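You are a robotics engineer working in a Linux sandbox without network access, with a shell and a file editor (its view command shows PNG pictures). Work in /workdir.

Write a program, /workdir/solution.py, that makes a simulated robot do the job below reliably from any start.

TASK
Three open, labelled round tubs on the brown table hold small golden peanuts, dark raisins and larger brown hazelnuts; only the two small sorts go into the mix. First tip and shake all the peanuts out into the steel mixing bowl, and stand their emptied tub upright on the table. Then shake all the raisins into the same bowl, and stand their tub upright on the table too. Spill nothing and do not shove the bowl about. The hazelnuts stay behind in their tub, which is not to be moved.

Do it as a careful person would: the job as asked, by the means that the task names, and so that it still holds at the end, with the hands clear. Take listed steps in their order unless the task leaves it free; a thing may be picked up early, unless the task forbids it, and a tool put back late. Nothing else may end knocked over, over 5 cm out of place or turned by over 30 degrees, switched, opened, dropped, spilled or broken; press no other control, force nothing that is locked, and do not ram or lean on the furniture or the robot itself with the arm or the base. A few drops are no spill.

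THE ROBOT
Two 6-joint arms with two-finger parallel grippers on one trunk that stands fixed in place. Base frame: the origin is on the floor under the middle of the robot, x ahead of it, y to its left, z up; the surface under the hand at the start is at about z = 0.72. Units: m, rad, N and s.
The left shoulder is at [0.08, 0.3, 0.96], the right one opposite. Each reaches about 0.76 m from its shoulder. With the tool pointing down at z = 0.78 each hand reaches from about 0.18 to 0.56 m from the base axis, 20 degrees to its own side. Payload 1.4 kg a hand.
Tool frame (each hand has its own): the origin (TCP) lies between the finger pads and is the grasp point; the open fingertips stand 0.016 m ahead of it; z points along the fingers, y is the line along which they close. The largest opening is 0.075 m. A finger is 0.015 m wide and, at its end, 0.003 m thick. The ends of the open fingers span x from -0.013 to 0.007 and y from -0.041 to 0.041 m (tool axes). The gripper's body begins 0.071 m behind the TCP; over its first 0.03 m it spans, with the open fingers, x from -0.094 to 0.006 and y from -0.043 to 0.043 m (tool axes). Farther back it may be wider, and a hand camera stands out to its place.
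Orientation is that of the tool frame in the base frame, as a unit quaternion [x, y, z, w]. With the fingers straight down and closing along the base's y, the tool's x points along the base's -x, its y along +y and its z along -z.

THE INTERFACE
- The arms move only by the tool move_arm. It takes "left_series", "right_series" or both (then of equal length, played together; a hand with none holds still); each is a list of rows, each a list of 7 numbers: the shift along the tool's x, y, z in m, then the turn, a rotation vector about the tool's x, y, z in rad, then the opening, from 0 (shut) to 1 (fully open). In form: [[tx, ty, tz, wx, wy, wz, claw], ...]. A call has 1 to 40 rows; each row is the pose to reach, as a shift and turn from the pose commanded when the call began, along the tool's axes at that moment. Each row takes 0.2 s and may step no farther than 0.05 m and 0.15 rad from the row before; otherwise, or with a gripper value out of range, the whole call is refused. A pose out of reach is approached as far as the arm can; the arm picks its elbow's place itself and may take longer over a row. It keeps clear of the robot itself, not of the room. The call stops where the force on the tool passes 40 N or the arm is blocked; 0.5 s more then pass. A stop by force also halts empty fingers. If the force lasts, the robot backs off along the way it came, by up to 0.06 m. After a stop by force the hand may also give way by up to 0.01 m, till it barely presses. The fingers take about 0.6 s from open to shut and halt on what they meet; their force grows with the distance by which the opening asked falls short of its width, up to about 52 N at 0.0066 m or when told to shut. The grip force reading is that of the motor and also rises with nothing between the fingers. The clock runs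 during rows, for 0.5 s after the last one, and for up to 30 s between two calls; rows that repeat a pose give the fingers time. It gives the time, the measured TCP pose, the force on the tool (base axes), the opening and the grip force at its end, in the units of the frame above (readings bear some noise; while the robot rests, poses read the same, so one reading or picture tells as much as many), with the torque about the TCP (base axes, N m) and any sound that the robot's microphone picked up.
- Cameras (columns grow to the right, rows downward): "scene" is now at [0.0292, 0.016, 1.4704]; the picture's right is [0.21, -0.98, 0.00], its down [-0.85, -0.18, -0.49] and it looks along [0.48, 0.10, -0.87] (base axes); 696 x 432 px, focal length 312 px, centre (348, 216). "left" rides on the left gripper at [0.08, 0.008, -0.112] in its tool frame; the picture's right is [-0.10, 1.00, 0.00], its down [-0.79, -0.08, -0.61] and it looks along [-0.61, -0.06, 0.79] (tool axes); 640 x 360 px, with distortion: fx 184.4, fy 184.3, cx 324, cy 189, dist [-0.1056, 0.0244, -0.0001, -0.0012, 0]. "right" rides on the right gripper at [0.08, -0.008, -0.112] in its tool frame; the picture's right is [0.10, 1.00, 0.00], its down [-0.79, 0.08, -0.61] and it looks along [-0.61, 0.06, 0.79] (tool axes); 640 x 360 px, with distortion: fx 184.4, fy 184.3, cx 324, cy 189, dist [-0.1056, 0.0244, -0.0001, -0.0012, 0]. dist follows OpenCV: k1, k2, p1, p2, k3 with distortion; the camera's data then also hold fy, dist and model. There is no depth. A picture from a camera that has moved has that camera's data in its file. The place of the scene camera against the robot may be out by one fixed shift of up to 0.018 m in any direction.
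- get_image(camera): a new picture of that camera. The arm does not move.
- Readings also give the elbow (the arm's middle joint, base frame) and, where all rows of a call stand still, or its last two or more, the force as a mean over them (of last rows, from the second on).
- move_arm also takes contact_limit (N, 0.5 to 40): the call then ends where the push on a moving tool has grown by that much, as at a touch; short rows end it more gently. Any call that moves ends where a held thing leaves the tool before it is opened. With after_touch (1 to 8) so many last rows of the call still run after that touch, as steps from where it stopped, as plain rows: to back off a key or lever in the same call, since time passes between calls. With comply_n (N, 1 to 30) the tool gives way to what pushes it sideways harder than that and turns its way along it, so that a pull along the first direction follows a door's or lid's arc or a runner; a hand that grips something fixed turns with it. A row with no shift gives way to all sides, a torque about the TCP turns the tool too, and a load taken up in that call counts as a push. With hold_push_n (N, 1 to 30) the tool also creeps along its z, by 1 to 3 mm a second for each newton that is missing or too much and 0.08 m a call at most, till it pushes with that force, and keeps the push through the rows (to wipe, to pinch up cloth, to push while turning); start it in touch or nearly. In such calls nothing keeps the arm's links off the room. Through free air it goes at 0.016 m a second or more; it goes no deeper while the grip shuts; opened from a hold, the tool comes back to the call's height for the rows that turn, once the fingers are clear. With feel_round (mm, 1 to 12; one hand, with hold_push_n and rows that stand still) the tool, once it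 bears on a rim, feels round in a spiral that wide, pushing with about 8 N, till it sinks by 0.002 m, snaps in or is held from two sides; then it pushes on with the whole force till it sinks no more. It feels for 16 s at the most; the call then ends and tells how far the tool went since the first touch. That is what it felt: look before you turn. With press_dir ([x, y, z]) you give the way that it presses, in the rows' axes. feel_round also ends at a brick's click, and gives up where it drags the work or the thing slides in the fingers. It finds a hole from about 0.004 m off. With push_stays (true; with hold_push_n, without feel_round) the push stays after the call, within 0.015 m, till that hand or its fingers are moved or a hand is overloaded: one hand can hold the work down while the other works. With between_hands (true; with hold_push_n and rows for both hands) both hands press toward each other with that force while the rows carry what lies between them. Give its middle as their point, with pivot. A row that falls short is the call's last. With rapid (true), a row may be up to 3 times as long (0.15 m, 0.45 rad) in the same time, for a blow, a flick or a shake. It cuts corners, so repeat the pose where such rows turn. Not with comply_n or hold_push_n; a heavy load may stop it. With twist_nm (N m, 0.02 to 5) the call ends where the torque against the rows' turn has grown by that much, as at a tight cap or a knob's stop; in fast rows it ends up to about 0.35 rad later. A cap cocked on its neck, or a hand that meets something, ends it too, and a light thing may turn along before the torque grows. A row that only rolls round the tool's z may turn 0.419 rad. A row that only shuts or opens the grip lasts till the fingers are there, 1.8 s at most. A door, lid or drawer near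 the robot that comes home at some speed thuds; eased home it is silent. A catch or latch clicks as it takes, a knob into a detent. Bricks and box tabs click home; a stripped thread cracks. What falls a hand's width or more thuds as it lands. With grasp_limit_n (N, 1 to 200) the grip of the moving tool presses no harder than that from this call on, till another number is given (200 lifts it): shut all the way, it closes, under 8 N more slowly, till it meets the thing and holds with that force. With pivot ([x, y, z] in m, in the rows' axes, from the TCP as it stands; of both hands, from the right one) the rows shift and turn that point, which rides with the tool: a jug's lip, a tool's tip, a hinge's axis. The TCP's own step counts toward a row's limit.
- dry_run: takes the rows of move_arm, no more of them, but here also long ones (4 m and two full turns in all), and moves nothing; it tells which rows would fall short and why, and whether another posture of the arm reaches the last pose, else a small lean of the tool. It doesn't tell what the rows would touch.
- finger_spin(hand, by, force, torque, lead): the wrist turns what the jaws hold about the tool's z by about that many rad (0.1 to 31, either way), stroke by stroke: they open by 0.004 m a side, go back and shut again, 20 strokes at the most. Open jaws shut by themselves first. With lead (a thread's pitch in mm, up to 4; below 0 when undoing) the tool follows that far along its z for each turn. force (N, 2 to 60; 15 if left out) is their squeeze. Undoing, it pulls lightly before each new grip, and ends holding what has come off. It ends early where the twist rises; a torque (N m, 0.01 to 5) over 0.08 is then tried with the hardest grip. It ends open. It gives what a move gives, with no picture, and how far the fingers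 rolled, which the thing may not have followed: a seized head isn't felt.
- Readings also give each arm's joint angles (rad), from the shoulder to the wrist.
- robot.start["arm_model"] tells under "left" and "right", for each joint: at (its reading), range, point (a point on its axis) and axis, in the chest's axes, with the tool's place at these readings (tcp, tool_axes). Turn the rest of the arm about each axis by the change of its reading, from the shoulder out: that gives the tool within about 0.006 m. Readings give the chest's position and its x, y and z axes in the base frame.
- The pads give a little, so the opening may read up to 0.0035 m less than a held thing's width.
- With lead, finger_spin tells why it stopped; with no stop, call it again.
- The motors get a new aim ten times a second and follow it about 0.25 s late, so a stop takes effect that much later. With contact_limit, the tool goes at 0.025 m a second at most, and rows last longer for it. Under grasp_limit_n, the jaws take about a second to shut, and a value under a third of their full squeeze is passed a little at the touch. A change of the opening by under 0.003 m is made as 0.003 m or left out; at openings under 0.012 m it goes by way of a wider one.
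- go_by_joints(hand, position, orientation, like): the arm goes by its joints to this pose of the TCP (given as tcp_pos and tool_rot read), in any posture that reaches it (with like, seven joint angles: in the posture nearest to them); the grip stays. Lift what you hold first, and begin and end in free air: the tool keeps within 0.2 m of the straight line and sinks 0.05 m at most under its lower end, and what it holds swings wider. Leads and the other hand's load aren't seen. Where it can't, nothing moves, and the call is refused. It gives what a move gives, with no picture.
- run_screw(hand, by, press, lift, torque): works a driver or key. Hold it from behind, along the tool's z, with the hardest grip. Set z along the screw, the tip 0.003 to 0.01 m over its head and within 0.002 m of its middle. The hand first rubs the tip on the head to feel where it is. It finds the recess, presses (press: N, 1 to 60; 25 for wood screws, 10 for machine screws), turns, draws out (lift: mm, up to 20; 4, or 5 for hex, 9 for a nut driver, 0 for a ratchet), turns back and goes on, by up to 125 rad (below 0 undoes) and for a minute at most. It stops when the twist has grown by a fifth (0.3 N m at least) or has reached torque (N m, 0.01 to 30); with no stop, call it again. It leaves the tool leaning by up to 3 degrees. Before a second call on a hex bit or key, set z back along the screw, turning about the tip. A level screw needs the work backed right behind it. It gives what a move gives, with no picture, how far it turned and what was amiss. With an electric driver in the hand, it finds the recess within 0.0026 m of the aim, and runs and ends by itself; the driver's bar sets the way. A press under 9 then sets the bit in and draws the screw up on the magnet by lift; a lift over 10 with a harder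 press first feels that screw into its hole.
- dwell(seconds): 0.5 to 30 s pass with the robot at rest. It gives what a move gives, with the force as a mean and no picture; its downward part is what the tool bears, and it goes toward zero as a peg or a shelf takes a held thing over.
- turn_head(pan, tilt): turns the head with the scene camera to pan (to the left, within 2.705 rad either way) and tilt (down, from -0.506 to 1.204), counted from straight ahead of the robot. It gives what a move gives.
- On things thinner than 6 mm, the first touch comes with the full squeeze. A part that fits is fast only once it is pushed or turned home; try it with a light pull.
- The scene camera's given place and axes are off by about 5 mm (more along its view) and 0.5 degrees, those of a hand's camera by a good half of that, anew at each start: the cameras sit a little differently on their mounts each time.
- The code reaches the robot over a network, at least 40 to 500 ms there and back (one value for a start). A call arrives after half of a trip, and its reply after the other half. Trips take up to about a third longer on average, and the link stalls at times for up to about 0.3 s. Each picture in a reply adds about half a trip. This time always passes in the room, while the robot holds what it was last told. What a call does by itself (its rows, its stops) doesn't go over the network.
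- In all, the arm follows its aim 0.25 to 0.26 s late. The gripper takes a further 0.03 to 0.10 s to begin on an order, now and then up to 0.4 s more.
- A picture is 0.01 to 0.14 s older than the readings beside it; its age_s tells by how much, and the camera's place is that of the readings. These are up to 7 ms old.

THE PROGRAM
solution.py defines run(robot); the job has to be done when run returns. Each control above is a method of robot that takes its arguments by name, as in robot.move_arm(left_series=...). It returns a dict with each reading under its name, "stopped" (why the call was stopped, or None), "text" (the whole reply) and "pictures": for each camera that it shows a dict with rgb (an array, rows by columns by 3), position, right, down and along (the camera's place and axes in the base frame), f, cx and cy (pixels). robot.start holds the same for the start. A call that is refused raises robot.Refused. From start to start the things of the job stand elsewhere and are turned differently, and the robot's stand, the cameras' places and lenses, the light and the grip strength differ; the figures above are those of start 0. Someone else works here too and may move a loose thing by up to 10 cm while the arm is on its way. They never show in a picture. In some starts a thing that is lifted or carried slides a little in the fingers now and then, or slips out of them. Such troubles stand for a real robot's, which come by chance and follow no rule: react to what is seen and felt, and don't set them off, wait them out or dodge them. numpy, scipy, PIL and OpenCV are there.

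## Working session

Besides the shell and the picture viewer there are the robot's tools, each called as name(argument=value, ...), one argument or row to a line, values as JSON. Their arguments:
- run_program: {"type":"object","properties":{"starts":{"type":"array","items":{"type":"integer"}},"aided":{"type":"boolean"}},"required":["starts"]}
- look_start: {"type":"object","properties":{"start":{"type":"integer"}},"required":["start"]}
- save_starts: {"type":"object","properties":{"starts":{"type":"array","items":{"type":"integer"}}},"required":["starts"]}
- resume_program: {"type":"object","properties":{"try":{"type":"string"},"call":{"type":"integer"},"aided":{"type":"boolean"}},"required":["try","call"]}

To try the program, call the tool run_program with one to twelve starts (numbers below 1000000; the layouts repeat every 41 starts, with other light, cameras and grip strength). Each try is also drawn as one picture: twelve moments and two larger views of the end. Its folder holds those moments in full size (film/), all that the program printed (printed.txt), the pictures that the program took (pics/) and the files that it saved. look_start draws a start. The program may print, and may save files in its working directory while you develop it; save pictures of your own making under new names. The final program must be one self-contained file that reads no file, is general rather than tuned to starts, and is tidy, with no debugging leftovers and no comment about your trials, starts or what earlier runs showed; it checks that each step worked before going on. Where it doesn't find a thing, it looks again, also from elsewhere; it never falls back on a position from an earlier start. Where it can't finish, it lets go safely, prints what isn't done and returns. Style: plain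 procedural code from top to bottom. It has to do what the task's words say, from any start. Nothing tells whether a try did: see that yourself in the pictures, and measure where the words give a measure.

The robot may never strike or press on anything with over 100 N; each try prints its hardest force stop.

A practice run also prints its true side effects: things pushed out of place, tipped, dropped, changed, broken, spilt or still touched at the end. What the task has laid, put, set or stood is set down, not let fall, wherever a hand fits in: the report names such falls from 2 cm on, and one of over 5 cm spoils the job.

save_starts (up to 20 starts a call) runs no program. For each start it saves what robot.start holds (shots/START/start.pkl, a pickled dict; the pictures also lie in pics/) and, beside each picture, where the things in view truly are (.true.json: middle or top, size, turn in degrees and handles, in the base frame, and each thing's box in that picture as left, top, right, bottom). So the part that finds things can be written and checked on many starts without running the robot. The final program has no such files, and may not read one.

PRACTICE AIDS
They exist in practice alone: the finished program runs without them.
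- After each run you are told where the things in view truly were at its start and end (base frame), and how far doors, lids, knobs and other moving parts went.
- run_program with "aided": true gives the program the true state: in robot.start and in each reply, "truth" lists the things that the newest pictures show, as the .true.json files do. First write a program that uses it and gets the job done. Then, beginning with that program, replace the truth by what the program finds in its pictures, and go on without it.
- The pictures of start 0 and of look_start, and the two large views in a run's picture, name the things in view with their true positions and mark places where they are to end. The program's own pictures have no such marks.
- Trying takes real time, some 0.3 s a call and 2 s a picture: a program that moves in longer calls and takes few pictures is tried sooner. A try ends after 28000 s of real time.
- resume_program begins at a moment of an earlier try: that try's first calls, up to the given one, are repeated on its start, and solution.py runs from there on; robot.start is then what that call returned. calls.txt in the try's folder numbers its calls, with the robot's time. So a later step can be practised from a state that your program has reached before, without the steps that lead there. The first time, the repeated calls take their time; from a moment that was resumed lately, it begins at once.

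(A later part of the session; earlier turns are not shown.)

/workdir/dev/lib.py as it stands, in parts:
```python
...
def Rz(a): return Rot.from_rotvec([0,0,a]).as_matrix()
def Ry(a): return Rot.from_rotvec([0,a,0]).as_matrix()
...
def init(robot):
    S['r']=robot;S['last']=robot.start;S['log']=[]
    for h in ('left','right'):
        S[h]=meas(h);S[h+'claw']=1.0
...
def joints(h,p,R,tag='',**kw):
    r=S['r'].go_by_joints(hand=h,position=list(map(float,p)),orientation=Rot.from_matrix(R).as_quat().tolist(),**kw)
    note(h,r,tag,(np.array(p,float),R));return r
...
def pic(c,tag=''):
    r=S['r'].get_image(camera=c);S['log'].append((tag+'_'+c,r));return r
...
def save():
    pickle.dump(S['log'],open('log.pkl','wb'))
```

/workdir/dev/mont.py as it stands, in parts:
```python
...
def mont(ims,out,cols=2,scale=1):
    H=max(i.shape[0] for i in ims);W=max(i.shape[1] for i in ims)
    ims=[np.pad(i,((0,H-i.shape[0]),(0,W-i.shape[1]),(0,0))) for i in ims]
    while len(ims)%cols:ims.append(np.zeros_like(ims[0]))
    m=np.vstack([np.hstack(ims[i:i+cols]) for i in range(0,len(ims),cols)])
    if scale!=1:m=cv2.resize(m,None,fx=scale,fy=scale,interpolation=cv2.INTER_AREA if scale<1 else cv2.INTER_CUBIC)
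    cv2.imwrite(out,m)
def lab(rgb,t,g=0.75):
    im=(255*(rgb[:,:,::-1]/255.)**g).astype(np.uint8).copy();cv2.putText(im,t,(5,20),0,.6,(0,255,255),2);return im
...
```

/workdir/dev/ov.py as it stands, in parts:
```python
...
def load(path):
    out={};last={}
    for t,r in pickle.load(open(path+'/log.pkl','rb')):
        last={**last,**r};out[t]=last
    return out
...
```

```bash
cd /workdir && cat dev/p_see.py dev/lib.py dev/e3.py dev/t_fit.py dev/t_plan.py dev/ov.py dev/mont.py dev/kin.py
```

```text
# ---------------------------------------------------------------- seeing

EDGE_BINS = 12


def project(picture, points):
    """Pixel places of points given in the base frame; far outside the picture where they can't be seen."""
    d = points - picture["position"]
    depth = d @ picture["along"]
    x, y = (d @ picture[way] / np.maximum(depth, 1e-3) for way in ("right", "down"))
    r2 = x * x + y * y
    if "dist" in picture:
        k1, k2, p1, p2, k3 = picture["dist"]
        s = 1 + r2 * (k1 + r2 * (k2 + r2 * k3))
        x, y = x * s + 2 * p1 * x * y + p2 * (r2 + 2 * x * x), y * s + p1 * (r2 + 2 * y * y) + 2 * p2 * x * y
    uv = np.stack([picture["cx"] + picture["f"] * x, picture["cy"] + picture.get("fy", picture["f"]) * y], -1)
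    return np.where(((depth > 0.01) & (r2 < 6))[..., None], uv, -5000.0)


def look_up(image, uv, outside=0.0, layer=None):
    """Values of an image at pixel places."""
    u, v = np.rint(uv[..., 0]).astype(int), np.rint(uv[..., 1]).astype(int)
    inside = (u >= 0) & (v >= 0) & (u < image.shape[1]) & (v < image.shape[0])
    index = np.where(inside, v, 0), np.where(inside, u, 0)
    values = image[index] if layer is None else image[index + (layer,)]
    return np.where(inside if values.ndim == inside.ndim else inside[..., None], values, outside)


def region(picture, points, grow=0):
    """Mask of the convex outline of points."""
    mask = np.zeros(picture["rgb"].shape[:2], np.uint8)
    uv = project(picture, points)
    uv = uv[np.abs(uv).max(-1) < 4000]
    if len(uv) > 2:
        cv2.fillConvexPoly(mask, cv2.convexHull(np.rint(uv).astype(np.int32)), 1)
    return cv2.dilate(mask, np.ones((2 * grow + 1,) * 2, np.uint8)) > 0


def hand_mask(picture, pose, gap):
    """The part of a hand camera's picture that its own gripper fills."""
    parts = [[[x, y, z] for x in (-0.094, 0.008) for y in (-0.047, 0.047) for z in (-0.064, -0.09)],
             [[x, y, z] for x in (-0.07, -0.015) for y in (-0.03, 0.03) for z in (-0.08, -0.15)]]
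    for s in (1, -1):
        inner = s * gap / 2
        parts.append([[0.005, inner, 0.016], [-0.008, inner + s * 0.003, 0.016], [0.006, inner, -0.06],
                      [-0.08, inner, -0.055], [0.006, inner + s * 0.025, -0.06], [-0.06, inner + s * 0.04, -0.055]])
    return np.any([region(picture, pose[0] + np.array(part) @ pose[1].T, 3) for part in parts], 0)


def edge_maps(picture, median, hidden=None):
    """For each direction across an edge, how clearly each pixel lies on such an edge (0 to 1)."""
    rgb = cv2.medianBlur(picture["rgb"], median).astype(np.float32)
    r, g, b = np.moveaxis(np.log(cv2.GaussianBlur(rgb, (0, 0), 0.8) + 14), -1, 0)
    layers = np.stack([(r + g + 2 * b) / 4, 1.5 * (r - b)], -1)
    gx, gy = (cv2.Sobel(layers, cv2.CV_32F, i, 1 - i, scale=1 / 8) for i in (1, 0))
    maps = []
    for a in np.arange(EDGE_BINS) * np.pi / EDGE_BINS:
        across = np.linalg.norm(gx * np.cos(a) + gy * np.sin(a), axis=-1)
        along = np.linalg.norm(gy * np.cos(a) - gx * np.sin(a), axis=-1)
        edge = np.maximum(across - 1.5 * along, 0)
        maps.append(edge / (edge + 0.012 + 0.7 * cv2.GaussianBlur(across, (0, 0), 5)))
    maps = np.stack(maps, -1).astype(np.float32)
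    if hidden is not None:
        maps[hidden] = UNSEEN
    return maps


UNSEEN = 0.2


def outline(shape, centre, axis, eye):
    """Points on the edges of a tub or bowl, a second point along the edge for each, and their weights."""
    top, foot, height = (BOWL_R, BOWL_FOOT_R, BOWL_H) if shape == "bowl" else (TUB_R, TUB_FOOT_R, TUB_H)
    centre, axis = np.broadcast_arrays(centre, axis)
    to_eye = eye - centre
    rise = (to_eye * axis).sum(-1, keepdims=True)
    level = to_eye - rise * axis
    u = unit(level)
    v = np.cross(axis, u)

    def on_wall(angle, down):
        radius = top + (foot - top) * down
        return (centre[..., None, :] - (height * down)[..., None] * axis[..., None, :]
                + radius[..., None] * (np.cos(angle)[..., None] * u[..., None, :]
                                       + np.sin(angle)[..., None] * v[..., None, :]))

    zero = np.zeros(centre.shape[:-1] + (1,))
    if shape == "bowl":
        angle = zero + np.linspace(-np.pi, np.pi, 72, endpoint=False)
        return on_wall(angle, 0 * angle), on_wall(angle + 0.05, 0 * angle)
    graze = np.arccos(np.clip((top + rise * (top - foot) / height) / np.linalg.norm(level, axis=-1, keepdims=True),
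                              -1, 0.95))
    side = np.linspace(0.06, 0.94, 12)
    angle = np.concatenate([zero + np.linspace(-np.pi, np.pi, 36, endpoint=False),
                            graze * np.linspace(-0.95, 0.95, 16), graze + 0 * side, 0 * side - graze], -1)
    down = zero + np.concatenate([np.zeros(36), np.ones(16), side, side])
    curved = np.arange(76) < 52
    return on_wall(angle, down), on_wall(angle + 0.05 * curved, down + 0.05 * ~curved)


def edge_score(picture, maps, shape, centre, axis):
    points, further = outline(shape, centre, axis, picture["position"])
    uv = project(picture, points)
    step = project(picture, further) - uv
    across = np.rint(np.arctan2(step[..., 0], -step[..., 1]) * EDGE_BINS / np.pi).astype(int) % EDGE_BINS
    return look_up(maps, uv, UNSEEN, across).mean(-1)


def widen(maps, pixels):
    if pixels == 0:
        return maps
    wide = cv2.dilate(maps, np.ones((pixels + 1 | 1,) * 2, np.uint8))
    return cv2.GaussianBlur(wide, (0, 0), pixels / 2)


def fit(picture, maps, shape, centre, axis, shift, lean):
    """The middle of the rim, the axis and the score of the best match near a guess.

    shift (m, one number or three) and lean (rad) say how far off the guess may be.
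    """
    rng = np.random.default_rng(0)
    sideways = unit(np.cross(axis, picture["position"] - centre))
    leaning = lean * np.array([sideways, np.cross(axis, sideways)])

    def scores(x, maps):
        axes = unit(axis + x[:, 3:] @ leaning)
        centres = centre + x[:, :3] * shift + (axes - axis) * (TUB_H / 2 if shape == "tub" else 0)
        return centres, axes, edge_score(picture, maps, shape, centres, axes) - 0.004 * (x * x).sum(1)

    x = rng.normal(size=(5000, 5))
    for pixels, keep in ((8, 160), (6, 80), (4, 40), (3, 24), (2, 12), (1, 8), (0, 6), (0, 3), (0, 1)):
        centres, axes, score = scores(x, widen(maps, pixels))
        best = np.argsort(-score)[:keep]
        depth = np.linalg.norm(centre - picture["position"])
        size = (pixels + 0.7) * 0.6 * depth / picture["f"]
        spread = np.minimum(np.concatenate([size / (shift * np.ones(3)), [1.5 * size / TUB_H / max(lean, 1e-6)] * 2]), 0.5)
        children = np.repeat(x[best], 1400 // keep, 0)
        noise = rng.normal(size=children.shape) * spread * rng.uniform(0.2, 1, (len(children), 1))
        noise[:, :3] += (rng.normal(size=(len(children), 1)) * unit(centre - picture["position"])
                         * np.minimum(2 * size / shift, 0.5))
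        x = np.concatenate([x[best], children + noise])
    return centres[best[0]], axes[best[0]], score[best[0]]
import numpy as np,time,pickle
from scipy.spatial.transform import Rotation as Rot, Slerp
D=np.pi/180
np.set_printoptions(precision=4,suppress=True,linewidth=200)
def Rz(a): return Rot.from_rotvec([0,0,a]).as_matrix()
def Ry(a): return Rot.from_rotvec([0,a,0]).as_matrix()
def Rx(a): return Rot.from_rotvec([a,0,0]).as_matrix()
S={}
def init(robot):
    S['r']=robot;S['last']=robot.start;S['log']=[]
    for h in ('left','right'):
        S[h]=meas(h);S[h+'claw']=1.0
def meas(h):
    r=S['last'];return np.array(r[h+'_tcp_pos']),Rot.from_quat(r[h+'_tool_rot']).as_matrix()
def note(h,r,tag,goal=None):
    S['last']=r;p,R=meas(h)
    e='' if goal is None else f"dp {(p-goal[0])*1000//1} dR {(Rot.from_matrix(R@goal[1].T).as_rotvec()/D).round(1)}"
    print(tag,'t',r['t'],'STOP' if r['stopped'] else '',e,'F',r[h+'_ft_force'],'gap',r[h+'_finger_gap'],r[h+'_gripper_force'],'q',r[h+'_joint angles'])
    S['log'].append((tag,r))
def rows(h,poses,claw=None,tag='',**kw):
    if claw is not None and np.ndim(claw)==0:S[h+'claw']=claw;claw=None
    cl=[S[h+'claw']]*len(poses) if claw is None else list(claw)
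    S[h+'claw']=cl[-1]
    for i in range(0,len(poses),40):
        p0,R0=meas(h) if i==0 else poses[i-1];part=poses[i:i+40]
        rr=[[*map(float,R0.T@(p-p0)),*map(float,Rot.from_matrix(R0.T@R).as_rotvec()),float(c)] for (p,R),c in zip(part,cl[i:])]
        r=S['r'].move_arm(**{h+'_series':rr},**kw);note(h,r,tag,part[-1])
        if r['stopped']:print(r['stopped']);break
    return r
def interp(a,b,step=.03,turn=.1):
    w=Rot.from_matrix(a[1].T@b[1]).as_rotvec()
    n=int(max(np.linalg.norm(b[0]-a[0])/step,np.linalg.norm(w)/turn))+1
    return [(a[0]+(b[0]-a[0])*k/n,a[1]@Rot.from_rotvec(w*k/n).as_matrix()) for k in range(1,n+1)]
def line(h,p,R,claw=None,step=.03,turn=.1,tag='',**kw):
    return rows(h,interp(meas(h),(np.array(p,float),R),step,turn),claw,tag,**kw)
def joints(h,p,R,tag='',**kw):
    r=S['r'].go_by_joints(hand=h,position=list(map(float,p)),orientation=Rot.from_matrix(R).as_quat().tolist(),**kw)
    note(h,r,tag,(np.array(p,float),R));return r
def tell(r,N):
    t=thing(r,N);print('      ',t and (t['centre'],t['yaw'],t['tilt'],t['foot_top_z']))
def pic(c,tag=''):
    r=S['r'].get_image(camera=c);S['log'].append((tag+'_'+c,r));return r
def thing(r,name):
    for t in r.get('truth',[]):
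        if t['name']==name:return t
def save():
    pickle.dump(S['log'],open('log.pkl','wb'))
def gpose(c,head,side,th,mu,ahead,out,depth):
    F=Rz(head);W=F@Rx(-side*(4.5*D+mu))
    return np.array([c[0],c[1],.808])+F@[0,side*.053,0]+W@[ahead,side*out,-depth],W@Ry(np.pi-th)
def run(robot):
    init(robot)
    N='tub of raisins'
    c=np.array(thing(robot.start,N)['centre'])
    r=robot.turn_head(pan=0.0,tilt=1.0)
    joints('right',[.33,-.38,1.05],Rz(-15*D)@Ry(135*D),tag='park')
    joints('left',[.33,.38,1.05],Rz(15*D)@Ry(135*D),tag='park')
    h='left';side=1;head=66*D;mu=50*D
    p,R=gpose(c,head,side,0,mu,-.005,.012,.015)
    n=Rz(head)@[0,side,0]
    joints(h,p+n*.1+[0,0,.12],R,tag='look')
    line(h,p+n*.03+[0,0,.06],R,tag='pre');line(h,p+n*.03+[0,0,.06],R,tag='pre')
    line(h,p,R,step=.012,tag='in');line(h,p,R,tag='in');tell(pic(h,'in'),N)
    rows(h,[meas(h)]*8,claw=np.linspace(.9,.5,8),tag='shut');tell(pic(h,f'shut'),N)
    for k in range(1,9):
        m=mu+(8*D-mu)*k/8
        gap=.005+.028*np.tan(m)*.9
        p2,R2=gpose(c+n*.15*k/8,head,side,0,m,-.005,.012*np.tan(m)/np.tan(mu),.015)
        P=interp(meas(h),(p2,R2),.006)
        rows(h,P,claw=np.linspace(S[h+'claw'],max(gap,.013)/.075,len(P)),tag='drag');tell(pic(h,f'drag{k}'),N)
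    rows(h,[meas(h)]*5,claw=np.linspace(.25,.7,5),tag='open');tell(pic(h,'open'),N)
    line(h,p2+n*.01+[0,0,.09],R2,step=.02,tag='away');tell(pic(h,'away'),N)
    save()
exec(open('/workdir/dev/p_head.py').read()+open('/workdir/dev/p_plan.py').read()+open('/workdir/dev/p_see.py').read())
import sys,time
sys.path.insert(0,'/workdir/dev')
from ov import load
from mont import mont,lab
np.set_printoptions(precision=4,suppress=True,linewidth=200)
def draw(im,pic,shape,c,a,col):
    for u in project(pic,outline(shape,c,a,pic['position'])[0]):
        if abs(u).max()<2000: cv2.circle(im,(int(round(u[0])),int(round(u[1]))),1,col,-1)
if __name__=='__main__':
  ims=[]
  for run,h,N,tags,grip in (('003_start11','right','tub of peanuts',('pre','in','lift','tau100'),pinch(-1,55*DEG)),('004_start11','left','tub of raisins',('pre0','in','lift','wait'),pinch(1,58*DEG)),('005_start14','left','tub of raisins',('look','pre','in','near'),pinch(1,0.))):
    log=load('/workdir/runs/'+run)
    for t in tags:
        r=log[t+'_'+h];pic=r['pictures'][h]
        pose=np.array(r[h+'_tcp_pos']),Rotation.from_quat(r[h+'_tool_rot']).as_matrix()
        hid=hand_mask(pic,pose,r[h+'_finger_gap'])
        t0=time.time()
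        maps=edge_maps(pic,5,hid)
        if t in('pre','in','pre0','look'):
            c=[x for x in r['truth'] if x['name']==N][0]['centre'];c=at_height(c,TUB_Z);a=UP;sh,le=.015,3*DEG
        else:
            ho=hold_of(grip);c=pose[0]+pose[1]@ho[0];a=pose[1]@ho[1][:,2];sh,le=.008,5*DEG
        c1,a1,s=fit(pic,maps,'tub',c,a,sh,le)
        print(run,t,'score',round(s,3),'d',(c1-c),'tool d',pose[1].T@(c1-c),'axis deg',(pose[1].T@np.cross(a,a1)/DEG).round(1),round(time.time()-t0,2))
        im=lab(pic['rgb'],t);im[cv2.morphologyEx(hid.astype(np.uint8),cv2.MORPH_GRADIENT,np.ones((2,2),np.uint8))>0]=(255,0,0)
        draw(im,pic,'tub',c,a,(0,0,255));draw(im,pic,'tub',c1,a1,(0,255,0));ims.append(im[:300,130:530])
  mont(ims,'/workdir/dev/m0.png',4)
exec(open('dev/p_head.py').read()+open('dev/p_plan.py').read())
import sys,time
sys.path.insert(0,'dev')
from kin import truth
seed=int(sys.argv[1]);rng=np.random.default_rng(seed)
for s in range(31):
    w=truth(s);o=f'{s:2d}';t=time.time()
    if seed:
        while 1:
            k=rng.choice(['peanuts','raisins','bowl']);a=rng.uniform(0,7);n=w[k]+rng.uniform(.04,.1)*np.array([np.cos(a),np.sin(a)])
            if all(np.linalg.norm(n-t_[:2])>t_[2]+(.1 if k=='bowl' else .053)+.01 for t_ in obstacles(w,k)) and min(np.linalg.norm(n-shoulder(h)[:2])-.02 for h in SIDE)<.75 and n[0]>.21: break
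        w[k]=n;o+=f' {k[:4]} {n.round(2)}'
    for name in ('peanuts','raisins'):
        tab=pour_table(w,name)
        b=plan_pick(tab,w,name,w[name])
        o+=f" | {name[:4]} {b['cost'] if b else 99:.2f}"
        if not b or b['cost']>3:
            d=plan_drag(tab,w,name,lambda xy:1)
            if d:
                o+=f" DRAG {d['cost']:.2f} {d['hand']} L{d['length']:.2f} tips {d['tips'][0]/DEG:.0f},{d['tips'][1]/DEG:.0f}"
                w[name]=d['goal'];b=plan_pick(tab,w,name,w[name])
            else: o+=' NODRAG'
        if b:
            R=b['grip'][1];pours=plan_pours(b['hand'],hold_of(b['grip']),w,name)
            o+=f" {b['cost']:.2f} {b['hand']} {np.sign(b['grip'][0][1]):.0f} sl{np.arcsin(R[0,2])/DEG:.0f} tilt {np.arccos(pours[0][2][-1][2,2])/DEG:.0f}"
        else: o+=' FAIL'
    print(o,f'{time.time()-t:.1f}s')
import pickle,cv2,numpy as np,sys
from scipy.spatial.transform import Rotation as Rot
from mont import *
def project(c,P):
    d=P-c['position'];z=d@c['along'];x=d@c['right']/z;y=d@c['down']/z
    if 'dist' in c:
        k1,k2,p1,p2,k3=c['dist'];r=x*x+y*y;s=1+k1*r+k2*r*r+k3*r**3
        x,y=x*s+2*p1*x*y+p2*(r+2*x*x),y*s+p1*(r+2*y*y)+2*p2*x*y
    uv=np.stack([c['cx']+c['f']*x,c['cy']+c.get('fy',c['f'])*y],-1)
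    uv[z<0.01]=-1000
    return uv
a=np.linspace(0,2*np.pi,48,endpoint=False)
def circ(c,r,z): return np.stack([c[0]+r*np.cos(a),c[1]+r*np.sin(a),z+0*a],-1)
def dots(im,uv,k,col):
    for u in uv:
        if np.abs(u).max()<2000: cv2.circle(im,(int((u[0]+.5)*k),int((u[1]+.5)*k)),1,col,-1)
def load(path):
    out={};last={}
    for t,r in pickle.load(open(path+'/log.pkl','rb')):
        last={**last,**r};out[t]=last
    return out
if __name__=='__main__':
    log=load('/workdir/runs/003_start11')
    ims=[]
    for t in ('a_scene','b_scene'):
        r=log[t];c=r['pictures']['scene'];k=3
        im=cv2.resize(lab(c['rgb'],t,.6),None,fx=k,fy=k,interpolation=cv2.INTER_CUBIC)
        for x in r['truth']:
            if x['name'].startswith('tub of'):
                dots(im,project(c,circ(x['centre'],.053,.808)),k,(0,255,0));dots(im,project(c,circ(x['centre'],.046,.72)),k,(0,255,0))
            if 'steel' in x['name']:
                dots(im,project(c,circ(x['centre'],.1,.82)),k,(0,255,0));dots(im,project(c,circ(x['centre'],.04,.72)),k,(0,255,0))
        p=np.array(r['right_tcp_pos']);R=Rot.from_quat(r['right_tool_rot']).as_matrix()
        def seg(u,v,col=(0,0,255)):
            dots(im,project(c,p+np.linspace(u,v,25)@R.T),k,col)
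        seg([0,0,0],[0,0,-.1]);seg([-.044,0,-.07],[-.044,0,-.1663]);seg([0,-.0375,.016],[0,.0375,.016])
        for y in (-.043,.043):
            seg([-.094,y,-.071],[.006,y,-.071],(255,255,0))
        for x in (-.094,.006):
            seg([x,-.043,-.071],[x,.043,-.071],(255,255,0))
        seg([-.044,0,-.14],[.08,-.008,-.112],(255,0,255))
        ims.append(im[0:340*k,230*k:620*k])
    cv2.imwrite('/workdir/dev/m0.png',np.vstack([ims[0][280:720],ims[1][:1000]]))
import sys,pickle,cv2,numpy as np
def mont(ims,out,cols=2,scale=1):
    H=max(i.shape[0] for i in ims);W=max(i.shape[1] for i in ims)
    ims=[np.pad(i,((0,H-i.shape[0]),(0,W-i.shape[1]),(0,0))) for i in ims]
    while len(ims)%cols:ims.append(np.zeros_like(ims[0]))
    m=np.vstack([np.hstack(ims[i:i+cols]) for i in range(0,len(ims),cols)])
    if scale!=1:m=cv2.resize(m,None,fx=scale,fy=scale,interpolation=cv2.INTER_AREA if scale<1 else cv2.INTER_CUBIC)
    cv2.imwrite(out,m)
def lab(rgb,t,g=0.75):
    im=(255*(rgb[:,:,::-1]/255.)**g).astype(np.uint8).copy();cv2.putText(im,t,(5,20),0,.6,(0,255,255),2);return im
if __name__=='__main__':
    log=pickle.load(open(sys.argv[1]+'/log.pkl','rb'))
    tags=sys.argv[2].split(',')
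    ims=[lab(list(r['pictures'].values())[0]['rgb'],t) for t,r in log if t in tags and r.get('pictures')]
    mont(ims,'/workdir/dev/m0.png',int(sys.argv[3]) if len(sys.argv)>3 else 2)
import numpy as np,json,pickle
from scipy.spatial.transform import Rotation as Rot
SIDE={'left':1,'right':-1}
L1,L2,BEND=0.264,np.hypot(.245,.06),np.arctan2(.06,.245)
def ik(hand,p,R):
    """returns q (..,6) in plain sign (yaw,q2,q3,q4,q5',roll), margin"""
    s=SIDE[hand]
    x,z=R[...,0],R[...,2]
    W=p-0.1663*z-0.044*x
    dx,dy=W[...,0]-.06,W[...,1]-.3*s
    yaw=np.arctan2(dy,dx);c,sn=np.cos(yaw),np.sin(yaw)
    ze=z[...,0]*c+z[...,1]*sn; zn=-z[...,0]*sn+z[...,1]*c
    phi=np.arctan2(-z[...,2],ze)
    phi=np.where(phi<-2.0,phi+2*np.pi,phi)
    q5=np.arcsin(np.clip(zn,-1,1))
    u=np.stack([np.sin(phi)*c,np.sin(phi)*sn,np.cos(phi)],-1)
    roll=np.arctan2((x*np.cross(z,-u)).sum(-1),(x*-u).sum(-1))
    r=np.hypot(dx,dy)-.02-.074*np.cos(phi);h=W[...,2]-.96+.074*np.sin(phi)
    d=np.hypot(r,h)
    a=np.arccos(np.clip((L1**2+d*d-L2**2)/(2*L1*d),-1,1))
    b=np.arccos(np.clip((L1**2+L2**2-d*d)/(2*L1*L2),-1,1))
    q2=np.pi/2-np.arctan2(h,r)-a
    q3=np.pi-b+BEND
    q4=phi-(q2+q3-np.pi/2)
    q=np.stack([yaw,q2,q3,q4,q5,roll],-1)
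    lo=np.array([-2.5,-1.535,.035,-1.535,-1.535,-2.059]);hi=np.array([2.5,2.059,3.054,1.535,1.535,2.059])
    m=np.minimum(q-lo,hi-q).min(-1)
    m=np.minimum(m,(L1+L2-d)*10)
    return q,m
def truth(s):
    th={}
    for c in ('scene','left','right'):
        for t in json.load(open(f'/workdir/shots/{s}/pics/000_{c}.true.json'))['things']:
            th[t['name']]=t
    return {k:np.array(th[n]['centre'][:2]) for k,n in (('bowl','steel mixing bowl'),('peanuts','tub of peanuts'),('raisins','tub of raisins'),('hazelnuts','tub of hazelnuts'))}
def Rz(a):
    a=np.asarray(a,float);return Rot.from_rotvec(np.stack([0*a,0*a,a],-1).reshape(-1,3)).as_matrix().reshape(a.shape+(3,3))
def Ry(a):
    a=np.asarray(a,float);return Rot.from_rotvec(np.stack([0*a,a,0*a],-1).reshape(-1,3)).as_matrix().reshape(a.shape+(3,3))
if __name__=='__main__':
    np.set_printoptions(precision=3,suppress=True,linewidth=200)
    d=pickle.load(open('shots/16/start.pkl','rb'))
    for h in SIDE:
        print(ik(h,np.array(d[h+'_tcp_pos']),Rot.from_quat(d[h+'_tool_rot']).as_matrix()),d[h+'_joint angles'])
    # max tilt reachable for each (theta, side, beta) with pour azimuth free
    D=np.pi/180
    for hand,bowl in (('right',(0.44,0.19)),('left',(0.44,0.19)),('right',(0.41,-0.05)),('left',(0.41,-0.05))):
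      print(hand,bowl)
      for side in (1,-1):
        for th in (0,15,30,45,55,65):
            # tub frame: tool heading +x, grasp on wall at y=side*r
            G=Ry(np.pi-th*D);g=np.array([0,side*.051,-.015])
            row=[]
            for beta in range(0,360,30):  # lip azimuth in tub frame
                psi=np.arange(0,360,5)*D
                tau=np.arange(0,165,5)*D
                Rt=Rz(psi)[:,None]@Ry(tau)[None]@Rz(-beta*D)
                lip=np.array([np.cos(beta*D),np.sin(beta*D),0])*.053
                zl=.82+.025+.088*np.maximum(np.cos(tau),0)
                lp=np.zeros((len(psi),len(tau),3));lp[...,:2]=np.array(bowl)-0.02*np.stack([np.cos(psi),np.sin(psi)],-1)[:,None];lp[...,2]=zl
                p=lp+Rt@(g-lip);R=Rt@G
                q,m=ik(hand,p,R)
                ok=(m>0.08)
                ok[:,1:]&=np.abs(np.diff(q,axis=1)).max(-1)<.4
                n=np.cumprod(ok,1).sum(1)
                row.append(f'{(n.max()-1)*5:4d}@{int(psi[n.argmax()]/D+.5):3d}')
            print(f'side {side:2d} th {th:2d}',' '.join(row))
```

View /workdir/dev/m0.png

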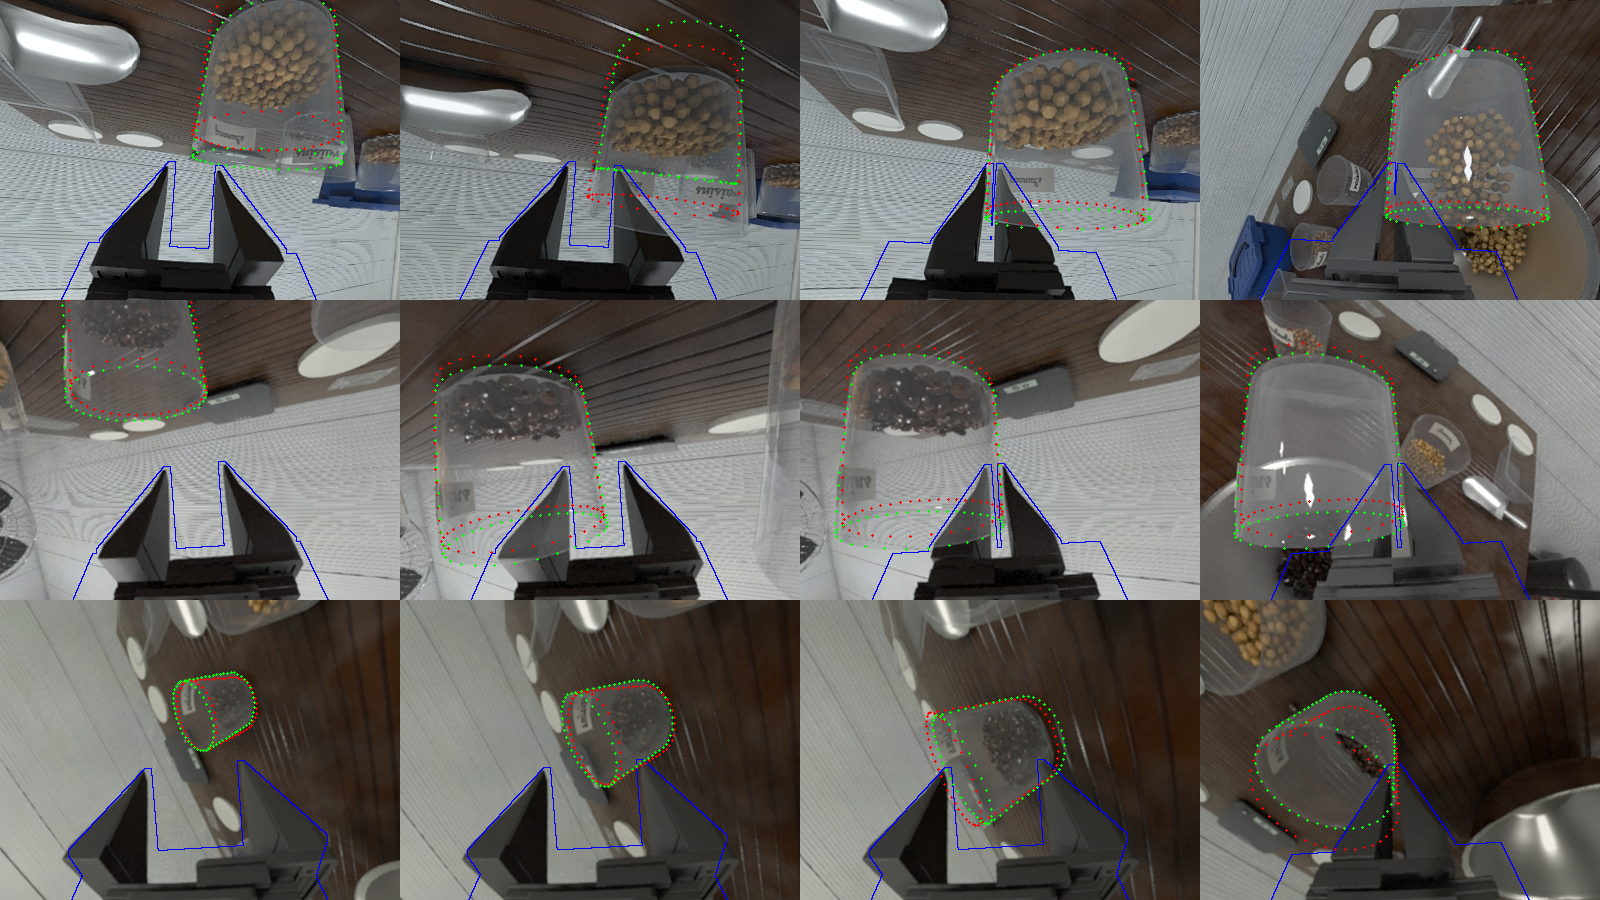

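```bash
cd /workdir && cat > dev/sc.py <<'E'
import sys,pickle,cv2,numpy as np
sys.path.insert(0,'/workdir/dev')
from mont import mont,lab
ims=[lab(pickle.load(open(f'/workdir/shots/{s}/start.pkl','rb'))['pictures']['scene']['rgb'],s,.8) for s in sys.argv[1].split(',')]
mont(ims,'/workdir/dev/m0.png',2)
E
python3 dev/sc.py 0,8,14,16,26,5; python3 - <<'E'
import json
d=json.load(open('/workdir/shots/0/pics/000_scene.true.json'))
for t in d['things']: print(t)
print([k for k in d])
E
```

```text
{'name': 'tub of peanuts', 'centre': [0.568, -0.066, 0.764], 'size': [0.109, 0.106, 0.088], 'yaw': -114.0, 'tilt': 0, 'foot_top_z': [0.72, 0.808], 'box': [403, 155, 446, 204]}
{'name': 'steel mixing bowl', 'centre': [0.479, 0.178, 0.77], 'size': [0.2, 0.197, 0.1], 'yaw': 1.0, 'tilt': 0, 'foot_top_z': [0.72, 0.82], 'box': [284, 149, 365, 219]}
{'name': 'brown table', 'top': [0.728, 0.33, 0.72], 'size': [1.42, 0.815], 'yaw': -90.0}
{'name': 'tub of raisins', 'centre': [0.76, 0.052, 0.764], 'size': [0.109, 0.106, 0.088], 'yaw': -73.0, 'tilt': 0, 'foot_top_z': [0.72, 0.808], 'box': [372, 99, 410, 144]}
{'name': 'tub of hazelnuts', 'centre': [0.681, 0.27, 0.764], 'size': [0.109, 0.106, 0.088], 'yaw': -90.0, 'tilt': 0, 'foot_top_z': [0.72, 0.808], 'box': [292, 107, 330, 151]}
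{'name': 'flour scoop', 'centre': [0.671, -0.25, 0.736], 'size': [0.175, 0.06, 0.033], 'yaw': -90.0, 'tilt': 0, 'foot_top_z': [0.72, 0.753], 'handles': [[0.672, -0.302, 0.74]], 'box': [455, 155, 521, 178]}
{'name': 'clear tub', 'centre': [0.7, 0.539, 0.747], 'size': [0.171, 0.119, 0.055], 'yaw': -90.0, 'tilt': 0, 'foot_top_z': [0.72, 0.775], 'box': [197, 102, 259, 134]}
{'name': 'clear tub', 'centre': [0.801, -0.28, 0.747], 'size': [0.171, 0.119, 0.055], 'yaw': 0.0, 'tilt': 0, 'foot_top_z': [0.72, 0.775], 'box': [482, 107, 525, 159]}
['time_s', 'things']
```

View /workdir/dev/m0.png

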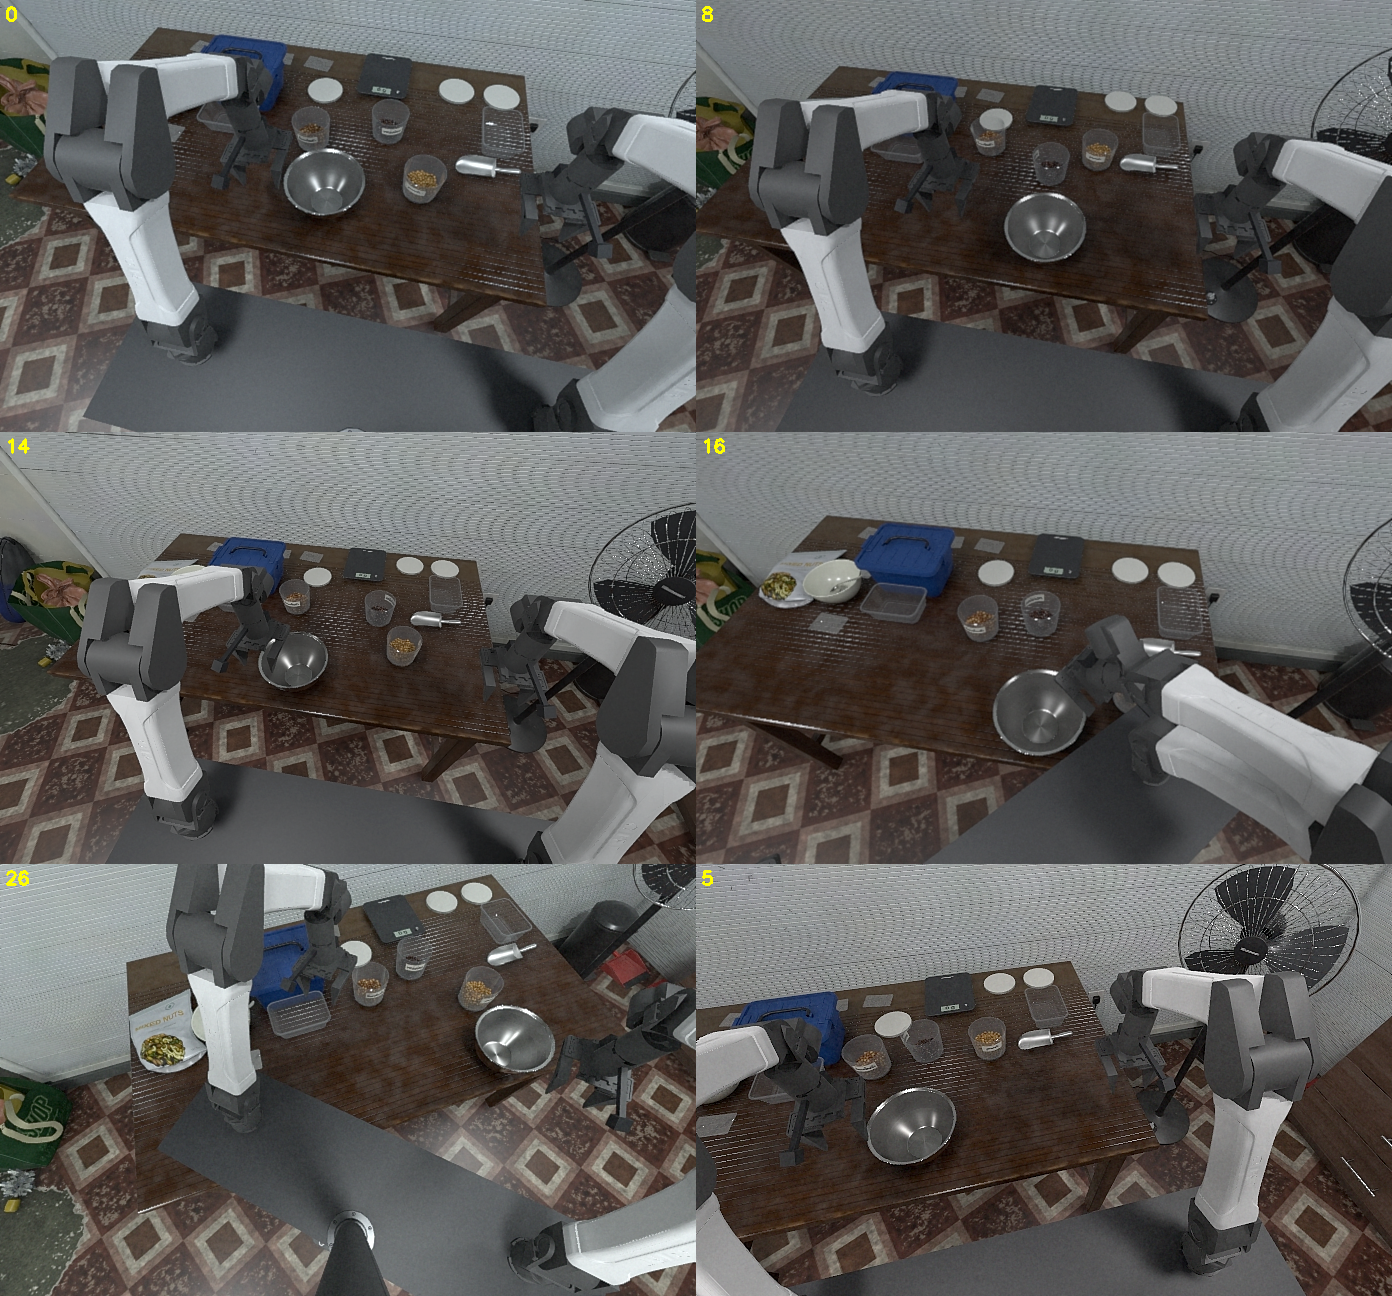

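```bash
cd /workdir && cat > dev/e4.py <<'E'
def run(robot):
    init(robot)
    for h,s in (('right',-1),('left',1)):
        joints(h,[.28,.45*s,1.07],Rz(s*34*D)@Ry(130*D),tag='park')
    robot.turn_head(pan=0.0,tilt=0.95)
    pic('scene','a')
    save()
E
sed -e "s/^    print(tag,'t'/    0 and print(tag,'t'/" dev/lib.py | cat - dev/e4.py > solution.py
```

```text
(no output)
```

run_program(
  starts=[41,44,46,49,55,57,67,65,53,60,63,45],
  aided=true,
)

```text
start 41: the program ran to its end; ended at 5 s after 4 calls; force stops 0; side effects: none; picture: runs/007_start41/film.png
truly, at the start (base frame, m): tub of peanuts middle [0.568, -0.066, 0.764], turned -114.0 degrees; steel mixing bowl middle [0.479, 0.178, 0.77], turned 1.0 degrees; brown table top [0.728, 0.33, 0.72], turned -90.0 degrees; tub of raisins middle [0.76, 0.052, 0.764], turned -73.0 degrees; tub of hazelnuts middle [0.681, 0.27, 0.764], turned -90.0 degrees; flour scoop middle [0.671, -0.25, 0.736], turned -90.0 degrees; clear tub middle [0.7, 0.539, 0.747], turned -90.0 degrees; clear tub middle [0.801, -0.28, 0.747], turned 0.0 degrees
truly, at the end (base frame, m): tub of peanuts middle [0.568, -0.066, 0.764], turned -114.0 degrees; steel mixing bowl middle [0.479, 0.178, 0.77], turned 1.0 degrees; brown table top [0.728, 0.33, 0.72], turned -90.0 degrees; tub of raisins middle [0.76, 0.052, 0.764], turned -73.0 degrees

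start 44: the program ran to its end; ended at 5 s after 4 calls; force stops 0; side effects: none; picture: runs/007_start44/film.png
truly, at the start (base frame, m): tub of peanuts middle [0.612, -0.08, 0.764], turned -90.0 degrees; steel mixing bowl middle [0.405, 0.06, 0.77], turned 158.0 degrees; brown table top [0.728, 0.33, 0.72], turned -90.0 degrees; tub of raisins middle [0.745, 0.027, 0.764], turned -6.0 degrees; tub of hazelnuts middle [0.694, 0.27, 0.764], turned -90.0 degrees; flour scoop middle [0.684, -0.25, 0.736], turned -90.0 degrees; clear tub middle [0.7, 0.539, 0.747], turned -90.0 degrees; clear tub middle [0.814, -0.28, 0.747], turned 0.0 degrees
truly, at the end (base frame, m): tub of peanuts middle [0.612, -0.08, 0.764], turned -90.0 degrees; steel mixing bowl middle [0.405, 0.06, 0.77], turned 158.0 degrees; brown table top [0.728, 0.33, 0.72], turned -90.0 degrees; tub of raisins middle [0.745, 0.027, 0.764], turned -6.0 degrees

start 46: the program ran to its end; ended at 4 s after 4 calls; force stops 0; side effects: none; picture: runs/007_start46/film.png
truly, at the start (base frame, m): tub of peanuts middle [0.728, -0.011, 0.764], turned -83.0 degrees; steel mixing bowl middle [0.451, 0.193, 0.77], turned 111.0 degrees; brown table top [0.728, 0.33, 0.72], turned -90.0 degrees; tub of raisins middle [0.76, 0.179, 0.764], turned 178.0 degrees; tub of hazelnuts middle [0.73, 0.334, 0.764], turned -90.0 degrees; flour scoop middle [0.72, -0.186, 0.736], turned -90.0 degrees; clear tub middle [0.7, 0.539, 0.747], turned -90.0 degrees
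truly, at the end (base frame, m): tub of peanuts middle [0.728, -0.011, 0.764], turned -83.0 degrees; steel mixing bowl middle [0.451, 0.193, 0.77], turned 111.0 degrees; brown table top [0.728, 0.33, 0.72], turned -90.0 degrees; tub of raisins middle [0.76, 0.179, 0.764], turned 178.0 degrees

start 49: the program ran to its end; ended at 5 s after 4 calls; force stops 0; side effects: none; picture: runs/007_start49/film.png
truly, at the start (base frame, m): tub of peanuts middle [0.773, -0.035, 0.764], turned -100.0 degrees; steel mixing bowl middle [0.439, 0.077, 0.77], turned 102.0 degrees; brown table top [0.728, 0.38, 0.72], turned -90.0 degrees; tub of raisins middle [0.687, 0.103, 0.764], turned 178.0 degrees; tub of hazelnuts middle [0.776, 0.32, 0.764], turned -90.0 degrees; flour scoop middle [0.766, -0.2, 0.736], turned -90.0 degrees; clear tub middle [0.7, 0.589, 0.747], turned -90.0 degrees
truly, at the end (base frame, m): tub of peanuts middle [0.773, -0.035, 0.764], turned -100.0 degrees; steel mixing bowl middle [0.439, 0.077, 0.77], turned 102.0 degrees; brown table top [0.728, 0.38, 0.72], turned -90.0 degrees; tub of raisins middle [0.687, 0.103, 0.764], turned 178.0 degrees

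start 55: the program ran to its end; ended at 5 s after 4 calls; force stops 0; side effects: none; picture: runs/007_start55/film.png
truly, at the start (base frame, m): tub of peanuts middle [0.609, -0.076, 0.764], turned -13.0 degrees; steel mixing bowl middle [0.477, 0.241, 0.77], turned -4.0 degrees; brown table top [0.778, 0.33, 0.72], turned -90.0 degrees; tub of raisins middle [0.768, 0.014, 0.764], turned 40.0 degrees; tub of hazelnuts middle [0.78, 0.327, 0.764], turned -90.0 degrees; flour scoop middle [0.77, -0.193, 0.736], turned -90.0 degrees; clear tub middle [0.75, 0.539, 0.747], turned -90.0 degrees
truly, at the end (base frame, m): tub of peanuts middle [0.609, -0.076, 0.764], turned -13.0 degrees; steel mixing bowl middle [0.477, 0.241, 0.77], turned -4.0 degrees; brown table top [0.778, 0.33, 0.72], turned -90.0 degrees; tub of raisins middle [0.768, 0.014, 0.764], turned 40.0 degrees

start 57: the program ran to its end; ended at 4 s after 4 calls; force stops 0; side effects: none; picture: runs/007_start57/film.png
truly, at the start (base frame, m): tub of peanuts middle [0.214, -0.441, 0.764], turned -20.0 degrees; steel mixing bowl middle [0.287, -0.212, 0.77], turned -55.0 degrees; brown table top [0.712, -0.246, 0.72], turned -135.0 degrees; tub of raisins middle [0.542, -0.395, 0.764], turned 78.0 degrees; flour scoop middle [0.255, -0.608, 0.736], turned -135.0 degrees; tub of hazelnuts middle [0.629, -0.247, 0.764], turned -135.0 degrees; clear tub middle [0.325, -0.721, 0.747], turned -45.0 degrees
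truly, at the end (base frame, m): tub of peanuts middle [0.214, -0.441, 0.764], turned -20.0 degrees; steel mixing bowl middle [0.287, -0.212, 0.77], turned -55.0 degrees; brown table top [0.712, -0.246, 0.72], turned -135.0 degrees; tub of raisins middle [0.542, -0.395, 0.764], turned 78.0 degrees; flour scoop middle [0.255, -0.608, 0.736], turned -135.0 degrees; clear tub middle [0.325, -0.721, 0.747], turned -45.0 degrees

start 67: the program ran to its end; ended at 5 s after 4 calls; force stops 0; side effects: none; picture: runs/007_start67/film.png
truly, at the start (base frame, m): tub of peanuts middle [0.709, -0.07, 0.764], turned -39.0 degrees; steel mixing bowl middle [0.547, -0.189, 0.77], turned 41.0 degrees; brown table top [0.564, 0.253, 0.72], turned -45.0 degrees; tub of raisins middle [0.74, 0.157, 0.764], turned -62.0 degrees; clear tub middle [0.397, 0.381, 0.747], turned -45.0 degrees; storage box lid middle [0.503, 0.488, 0.843], turned -45.0 degrees; right box latch middle [0.592, 0.399, 0.835], turned to 0.0 degrees (shut 0.0, open 80.0); tub of hazelnuts middle [0.583, 0.238, 0.764], turned -45.0 degrees; storage box middle [0.503, 0.488, 0.78], turned -45.0 degrees; storage box handle middle [0.523, 0.507, 0.849], turned to -0.0 degrees (shut 0.0, open 180.0); left box latch middle [0.415, 0.576, 0.835], turned to 0.0 degrees (shut 0.0, open 80.0); spoon middle [0.3, 0.542, 0.769], turned 139.0 degrees; bowl middle [0.276, 0.564, 0.756], turned -45.0 degrees; hazelnuts tub lid middle [0.721, 0.354, 0.724], turned -45.0 degrees; small zip bag middle [0.383, 0.64, 0.722]; small zip bag middle [0.376, 0.648, 0.725]
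truly, at the end (base frame, m): tub of peanuts middle [0.709, -0.07, 0.764], turned -39.0 degrees; steel mixing bowl middle [0.547, -0.189, 0.77], turned 41.0 degrees; brown table top [0.564, 0.253, 0.72], turned -45.0 degrees; tub of raisins middle [0.74, 0.157, 0.764], turned -62.0 degrees; left box latch middle [0.415, 0.576, 0.835], turned to 0.0 degrees (shut 0.0, open 80.0); storage box lid middle [0.503, 0.488, 0.843], turned -45.0 degrees; storage box handle middle [0.523, 0.507, 0.849], turned to -0.0 degrees (shut 0.0, open 180.0); spoon middle [0.3, 0.542, 0.769], turned 139.0 degrees; bowl middle [0.276, 0.564, 0.756], turned -45.0 degrees; clear tub middle [0.397, 0.381, 0.747], turned -45.0 degrees; small zip bag middle [0.204, 0.464, 0.722]; storage box middle [0.503, 0.488, 0.78], turned -45.0 degrees; right box latch middle [0.592, 0.399, 0.835], turned to 0.0 degrees (shut 0.0, open 80.0); small zip bag middle [0.376, 0.648, 0.725]; small zip bag middle [0.383, 0.64, 0.722]; nut pouch middle [0.181, 0.721, 0.736]
truly, parts that move: right box latch turns from 0 (shut) to 80 (open) degrees: 0 at the start, 0 to 0 on the way, 0 at the end; storage box handle turns from 0 (shut) to 180 (open) degrees: -0 at the start, -0 to -0 on the way, -0 at the end; left box latch turns from 0 (shut) to 80 (open) degrees: 0 at the start, 0 to 0 on the way, 0 at the end

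start 65: the program ran to its end; ended at 5 s after 4 calls; force stops 0; side effects: none; picture: runs/007_start65/film.png
truly, at the start (base frame, m): tub of peanuts middle [0.777, 0.041, 0.764], turned -4.0 degrees; steel mixing bowl middle [0.491, 0.102, 0.77], turned 143.0 degrees; brown table top [0.778, 0.38, 0.72], turned -90.0 degrees; tub of raisins middle [0.766, 0.193, 0.764], turned -122.0 degrees; tub of hazelnuts middle [0.78, 0.377, 0.764], turned -90.0 degrees; flour scoop middle [0.77, -0.143, 0.736], turned -90.0 degrees
truly, at the end (base frame, m): tub of peanuts middle [0.777, 0.041, 0.764], turned -4.0 degrees; steel mixing bowl middle [0.491, 0.102, 0.77], turned 143.0 degrees; brown table top [0.778, 0.38, 0.72], turned -90.0 degrees; tub of raisins middle [0.766, 0.193, 0.764], turned -122.0 degrees

start 53: the program ran to its end; ended at 4 s after 4 calls; force stops 0; side effects: none; picture: runs/007_start53/film.png
truly, at the start (base frame, m): tub of peanuts middle [0.711, -0.114, 0.764], turned 74.0 degrees; steel mixing bowl middle [0.524, 0.192, 0.77], turned 140.0 degrees; brown table top [0.728, 0.33, 0.72], turned -90.0 degrees; tub of raisins middle [0.754, 0.086, 0.764], turned 44.0 degrees; flour scoop middle [0.72, -0.282, 0.736], turned -90.0 degrees; tub of hazelnuts middle [0.73, 0.238, 0.764], turned -90.0 degrees; clear tub middle [0.7, 0.539, 0.747], turned -90.0 degrees
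truly, at the end (base frame, m): tub of peanuts middle [0.711, -0.114, 0.764], turned 74.0 degrees; steel mixing bowl middle [0.524, 0.192, 0.77], turned 140.0 degrees; brown table top [0.728, 0.33, 0.72], turned -90.0 degrees; tub of raisins middle [0.754, 0.086, 0.764], turned 44.0 degrees

start 60: the program ran to its end; ended at 5 s after 4 calls; force stops 0; side effects: none; picture: runs/007_start60/film.png
truly, at the start (base frame, m): tub of peanuts middle [0.621, -0.13, 0.764], turned -169.0 degrees; steel mixing bowl middle [0.526, 0.233, 0.77], turned -40.0 degrees; brown table top [0.778, 0.33, 0.72], turned -90.0 degrees; tub of raisins middle [0.761, 0.097, 0.764], turned -160.0 degrees; tub of hazelnuts middle [0.78, 0.321, 0.764], turned -90.0 degrees; flour scoop middle [0.77, -0.199, 0.736], turned -90.0 degrees; clear tub middle [0.75, 0.539, 0.747], turned -90.0 degrees
truly, at the end (base frame, m): tub of peanuts middle [0.621, -0.13, 0.764], turned -169.0 degrees; steel mixing bowl middle [0.526, 0.233, 0.77], turned -40.0 degrees; tub of raisins middle [0.761, 0.097, 0.764], turned -160.0 degrees

start 63: the program ran to its end; ended at 5 s after 4 calls; force stops 0; side effects: none; picture: runs/007_start63/film.png
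truly, at the start (base frame, m): tub of peanuts middle [0.703, 0.04, 0.764], turned -1.0 degrees; steel mixing bowl middle [0.488, 0.2, 0.77], turned 160.0 degrees; brown table top [0.778, 0.38, 0.72], turned -90.0 degrees; tub of raisins middle [0.727, 0.173, 0.764], turned -12.0 degrees; tub of hazelnuts middle [0.78, 0.393, 0.764], turned -90.0 degrees; flour scoop middle [0.77, -0.127, 0.736], turned -90.0 degrees
truly, at the end (base frame, m): tub of peanuts middle [0.703, 0.04, 0.764], turned -1.0 degrees; steel mixing bowl middle [0.488, 0.2, 0.77], turned 160.0 degrees; brown table top [0.778, 0.38, 0.72], turned -90.0 degrees; tub of raisins middle [0.727, 0.173, 0.764], turned -12.0 degrees

start 45: the program ran to its end; ended at 4 s after 4 calls; force stops 0; side effects: none; picture: runs/007_start45/film.png
truly, at the start (base frame, m): tub of peanuts middle [0.621, -0.031, 0.764], turned 173.0 degrees; steel mixing bowl middle [0.408, 0.214, 0.77], turned -114.0 degrees; brown table top [0.728, 0.33, 0.72], turned -90.0 degrees; tub of raisins middle [0.751, 0.134, 0.764], turned -130.0 degrees; tub of hazelnuts middle [0.73, 0.304, 0.764], turned -90.0 degrees; flour scoop middle [0.72, -0.216, 0.736], turned -90.0 degrees; clear tub middle [0.7, 0.539, 0.747], turned -90.0 degrees
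truly, at the end (base frame, m): tub of peanuts middle [0.621, -0.031, 0.764], turned 173.0 degrees; steel mixing bowl middle [0.408, 0.214, 0.77], turned -114.0 degrees; tub of raisins middle [0.751, 0.134, 0.764], turned -130.0 degrees
```

```bash
cd /workdir && cat > dev/sc2.py <<'E'
import sys,pickle,cv2,numpy as np
sys.path.insert(0,'/workdir/dev')
from mont import mont,lab
from ov import load
ims=[lab(load(f'/workdir/runs/007_start{s}')['a_scene']['pictures']['scene']['rgb'],s,.8) for s in sys.argv[1].split(',')]
mont(ims,'/workdir/dev/m0.png',2)
E
python3 dev/sc2.py 41,57,67,65
```

```text
(no output)
```

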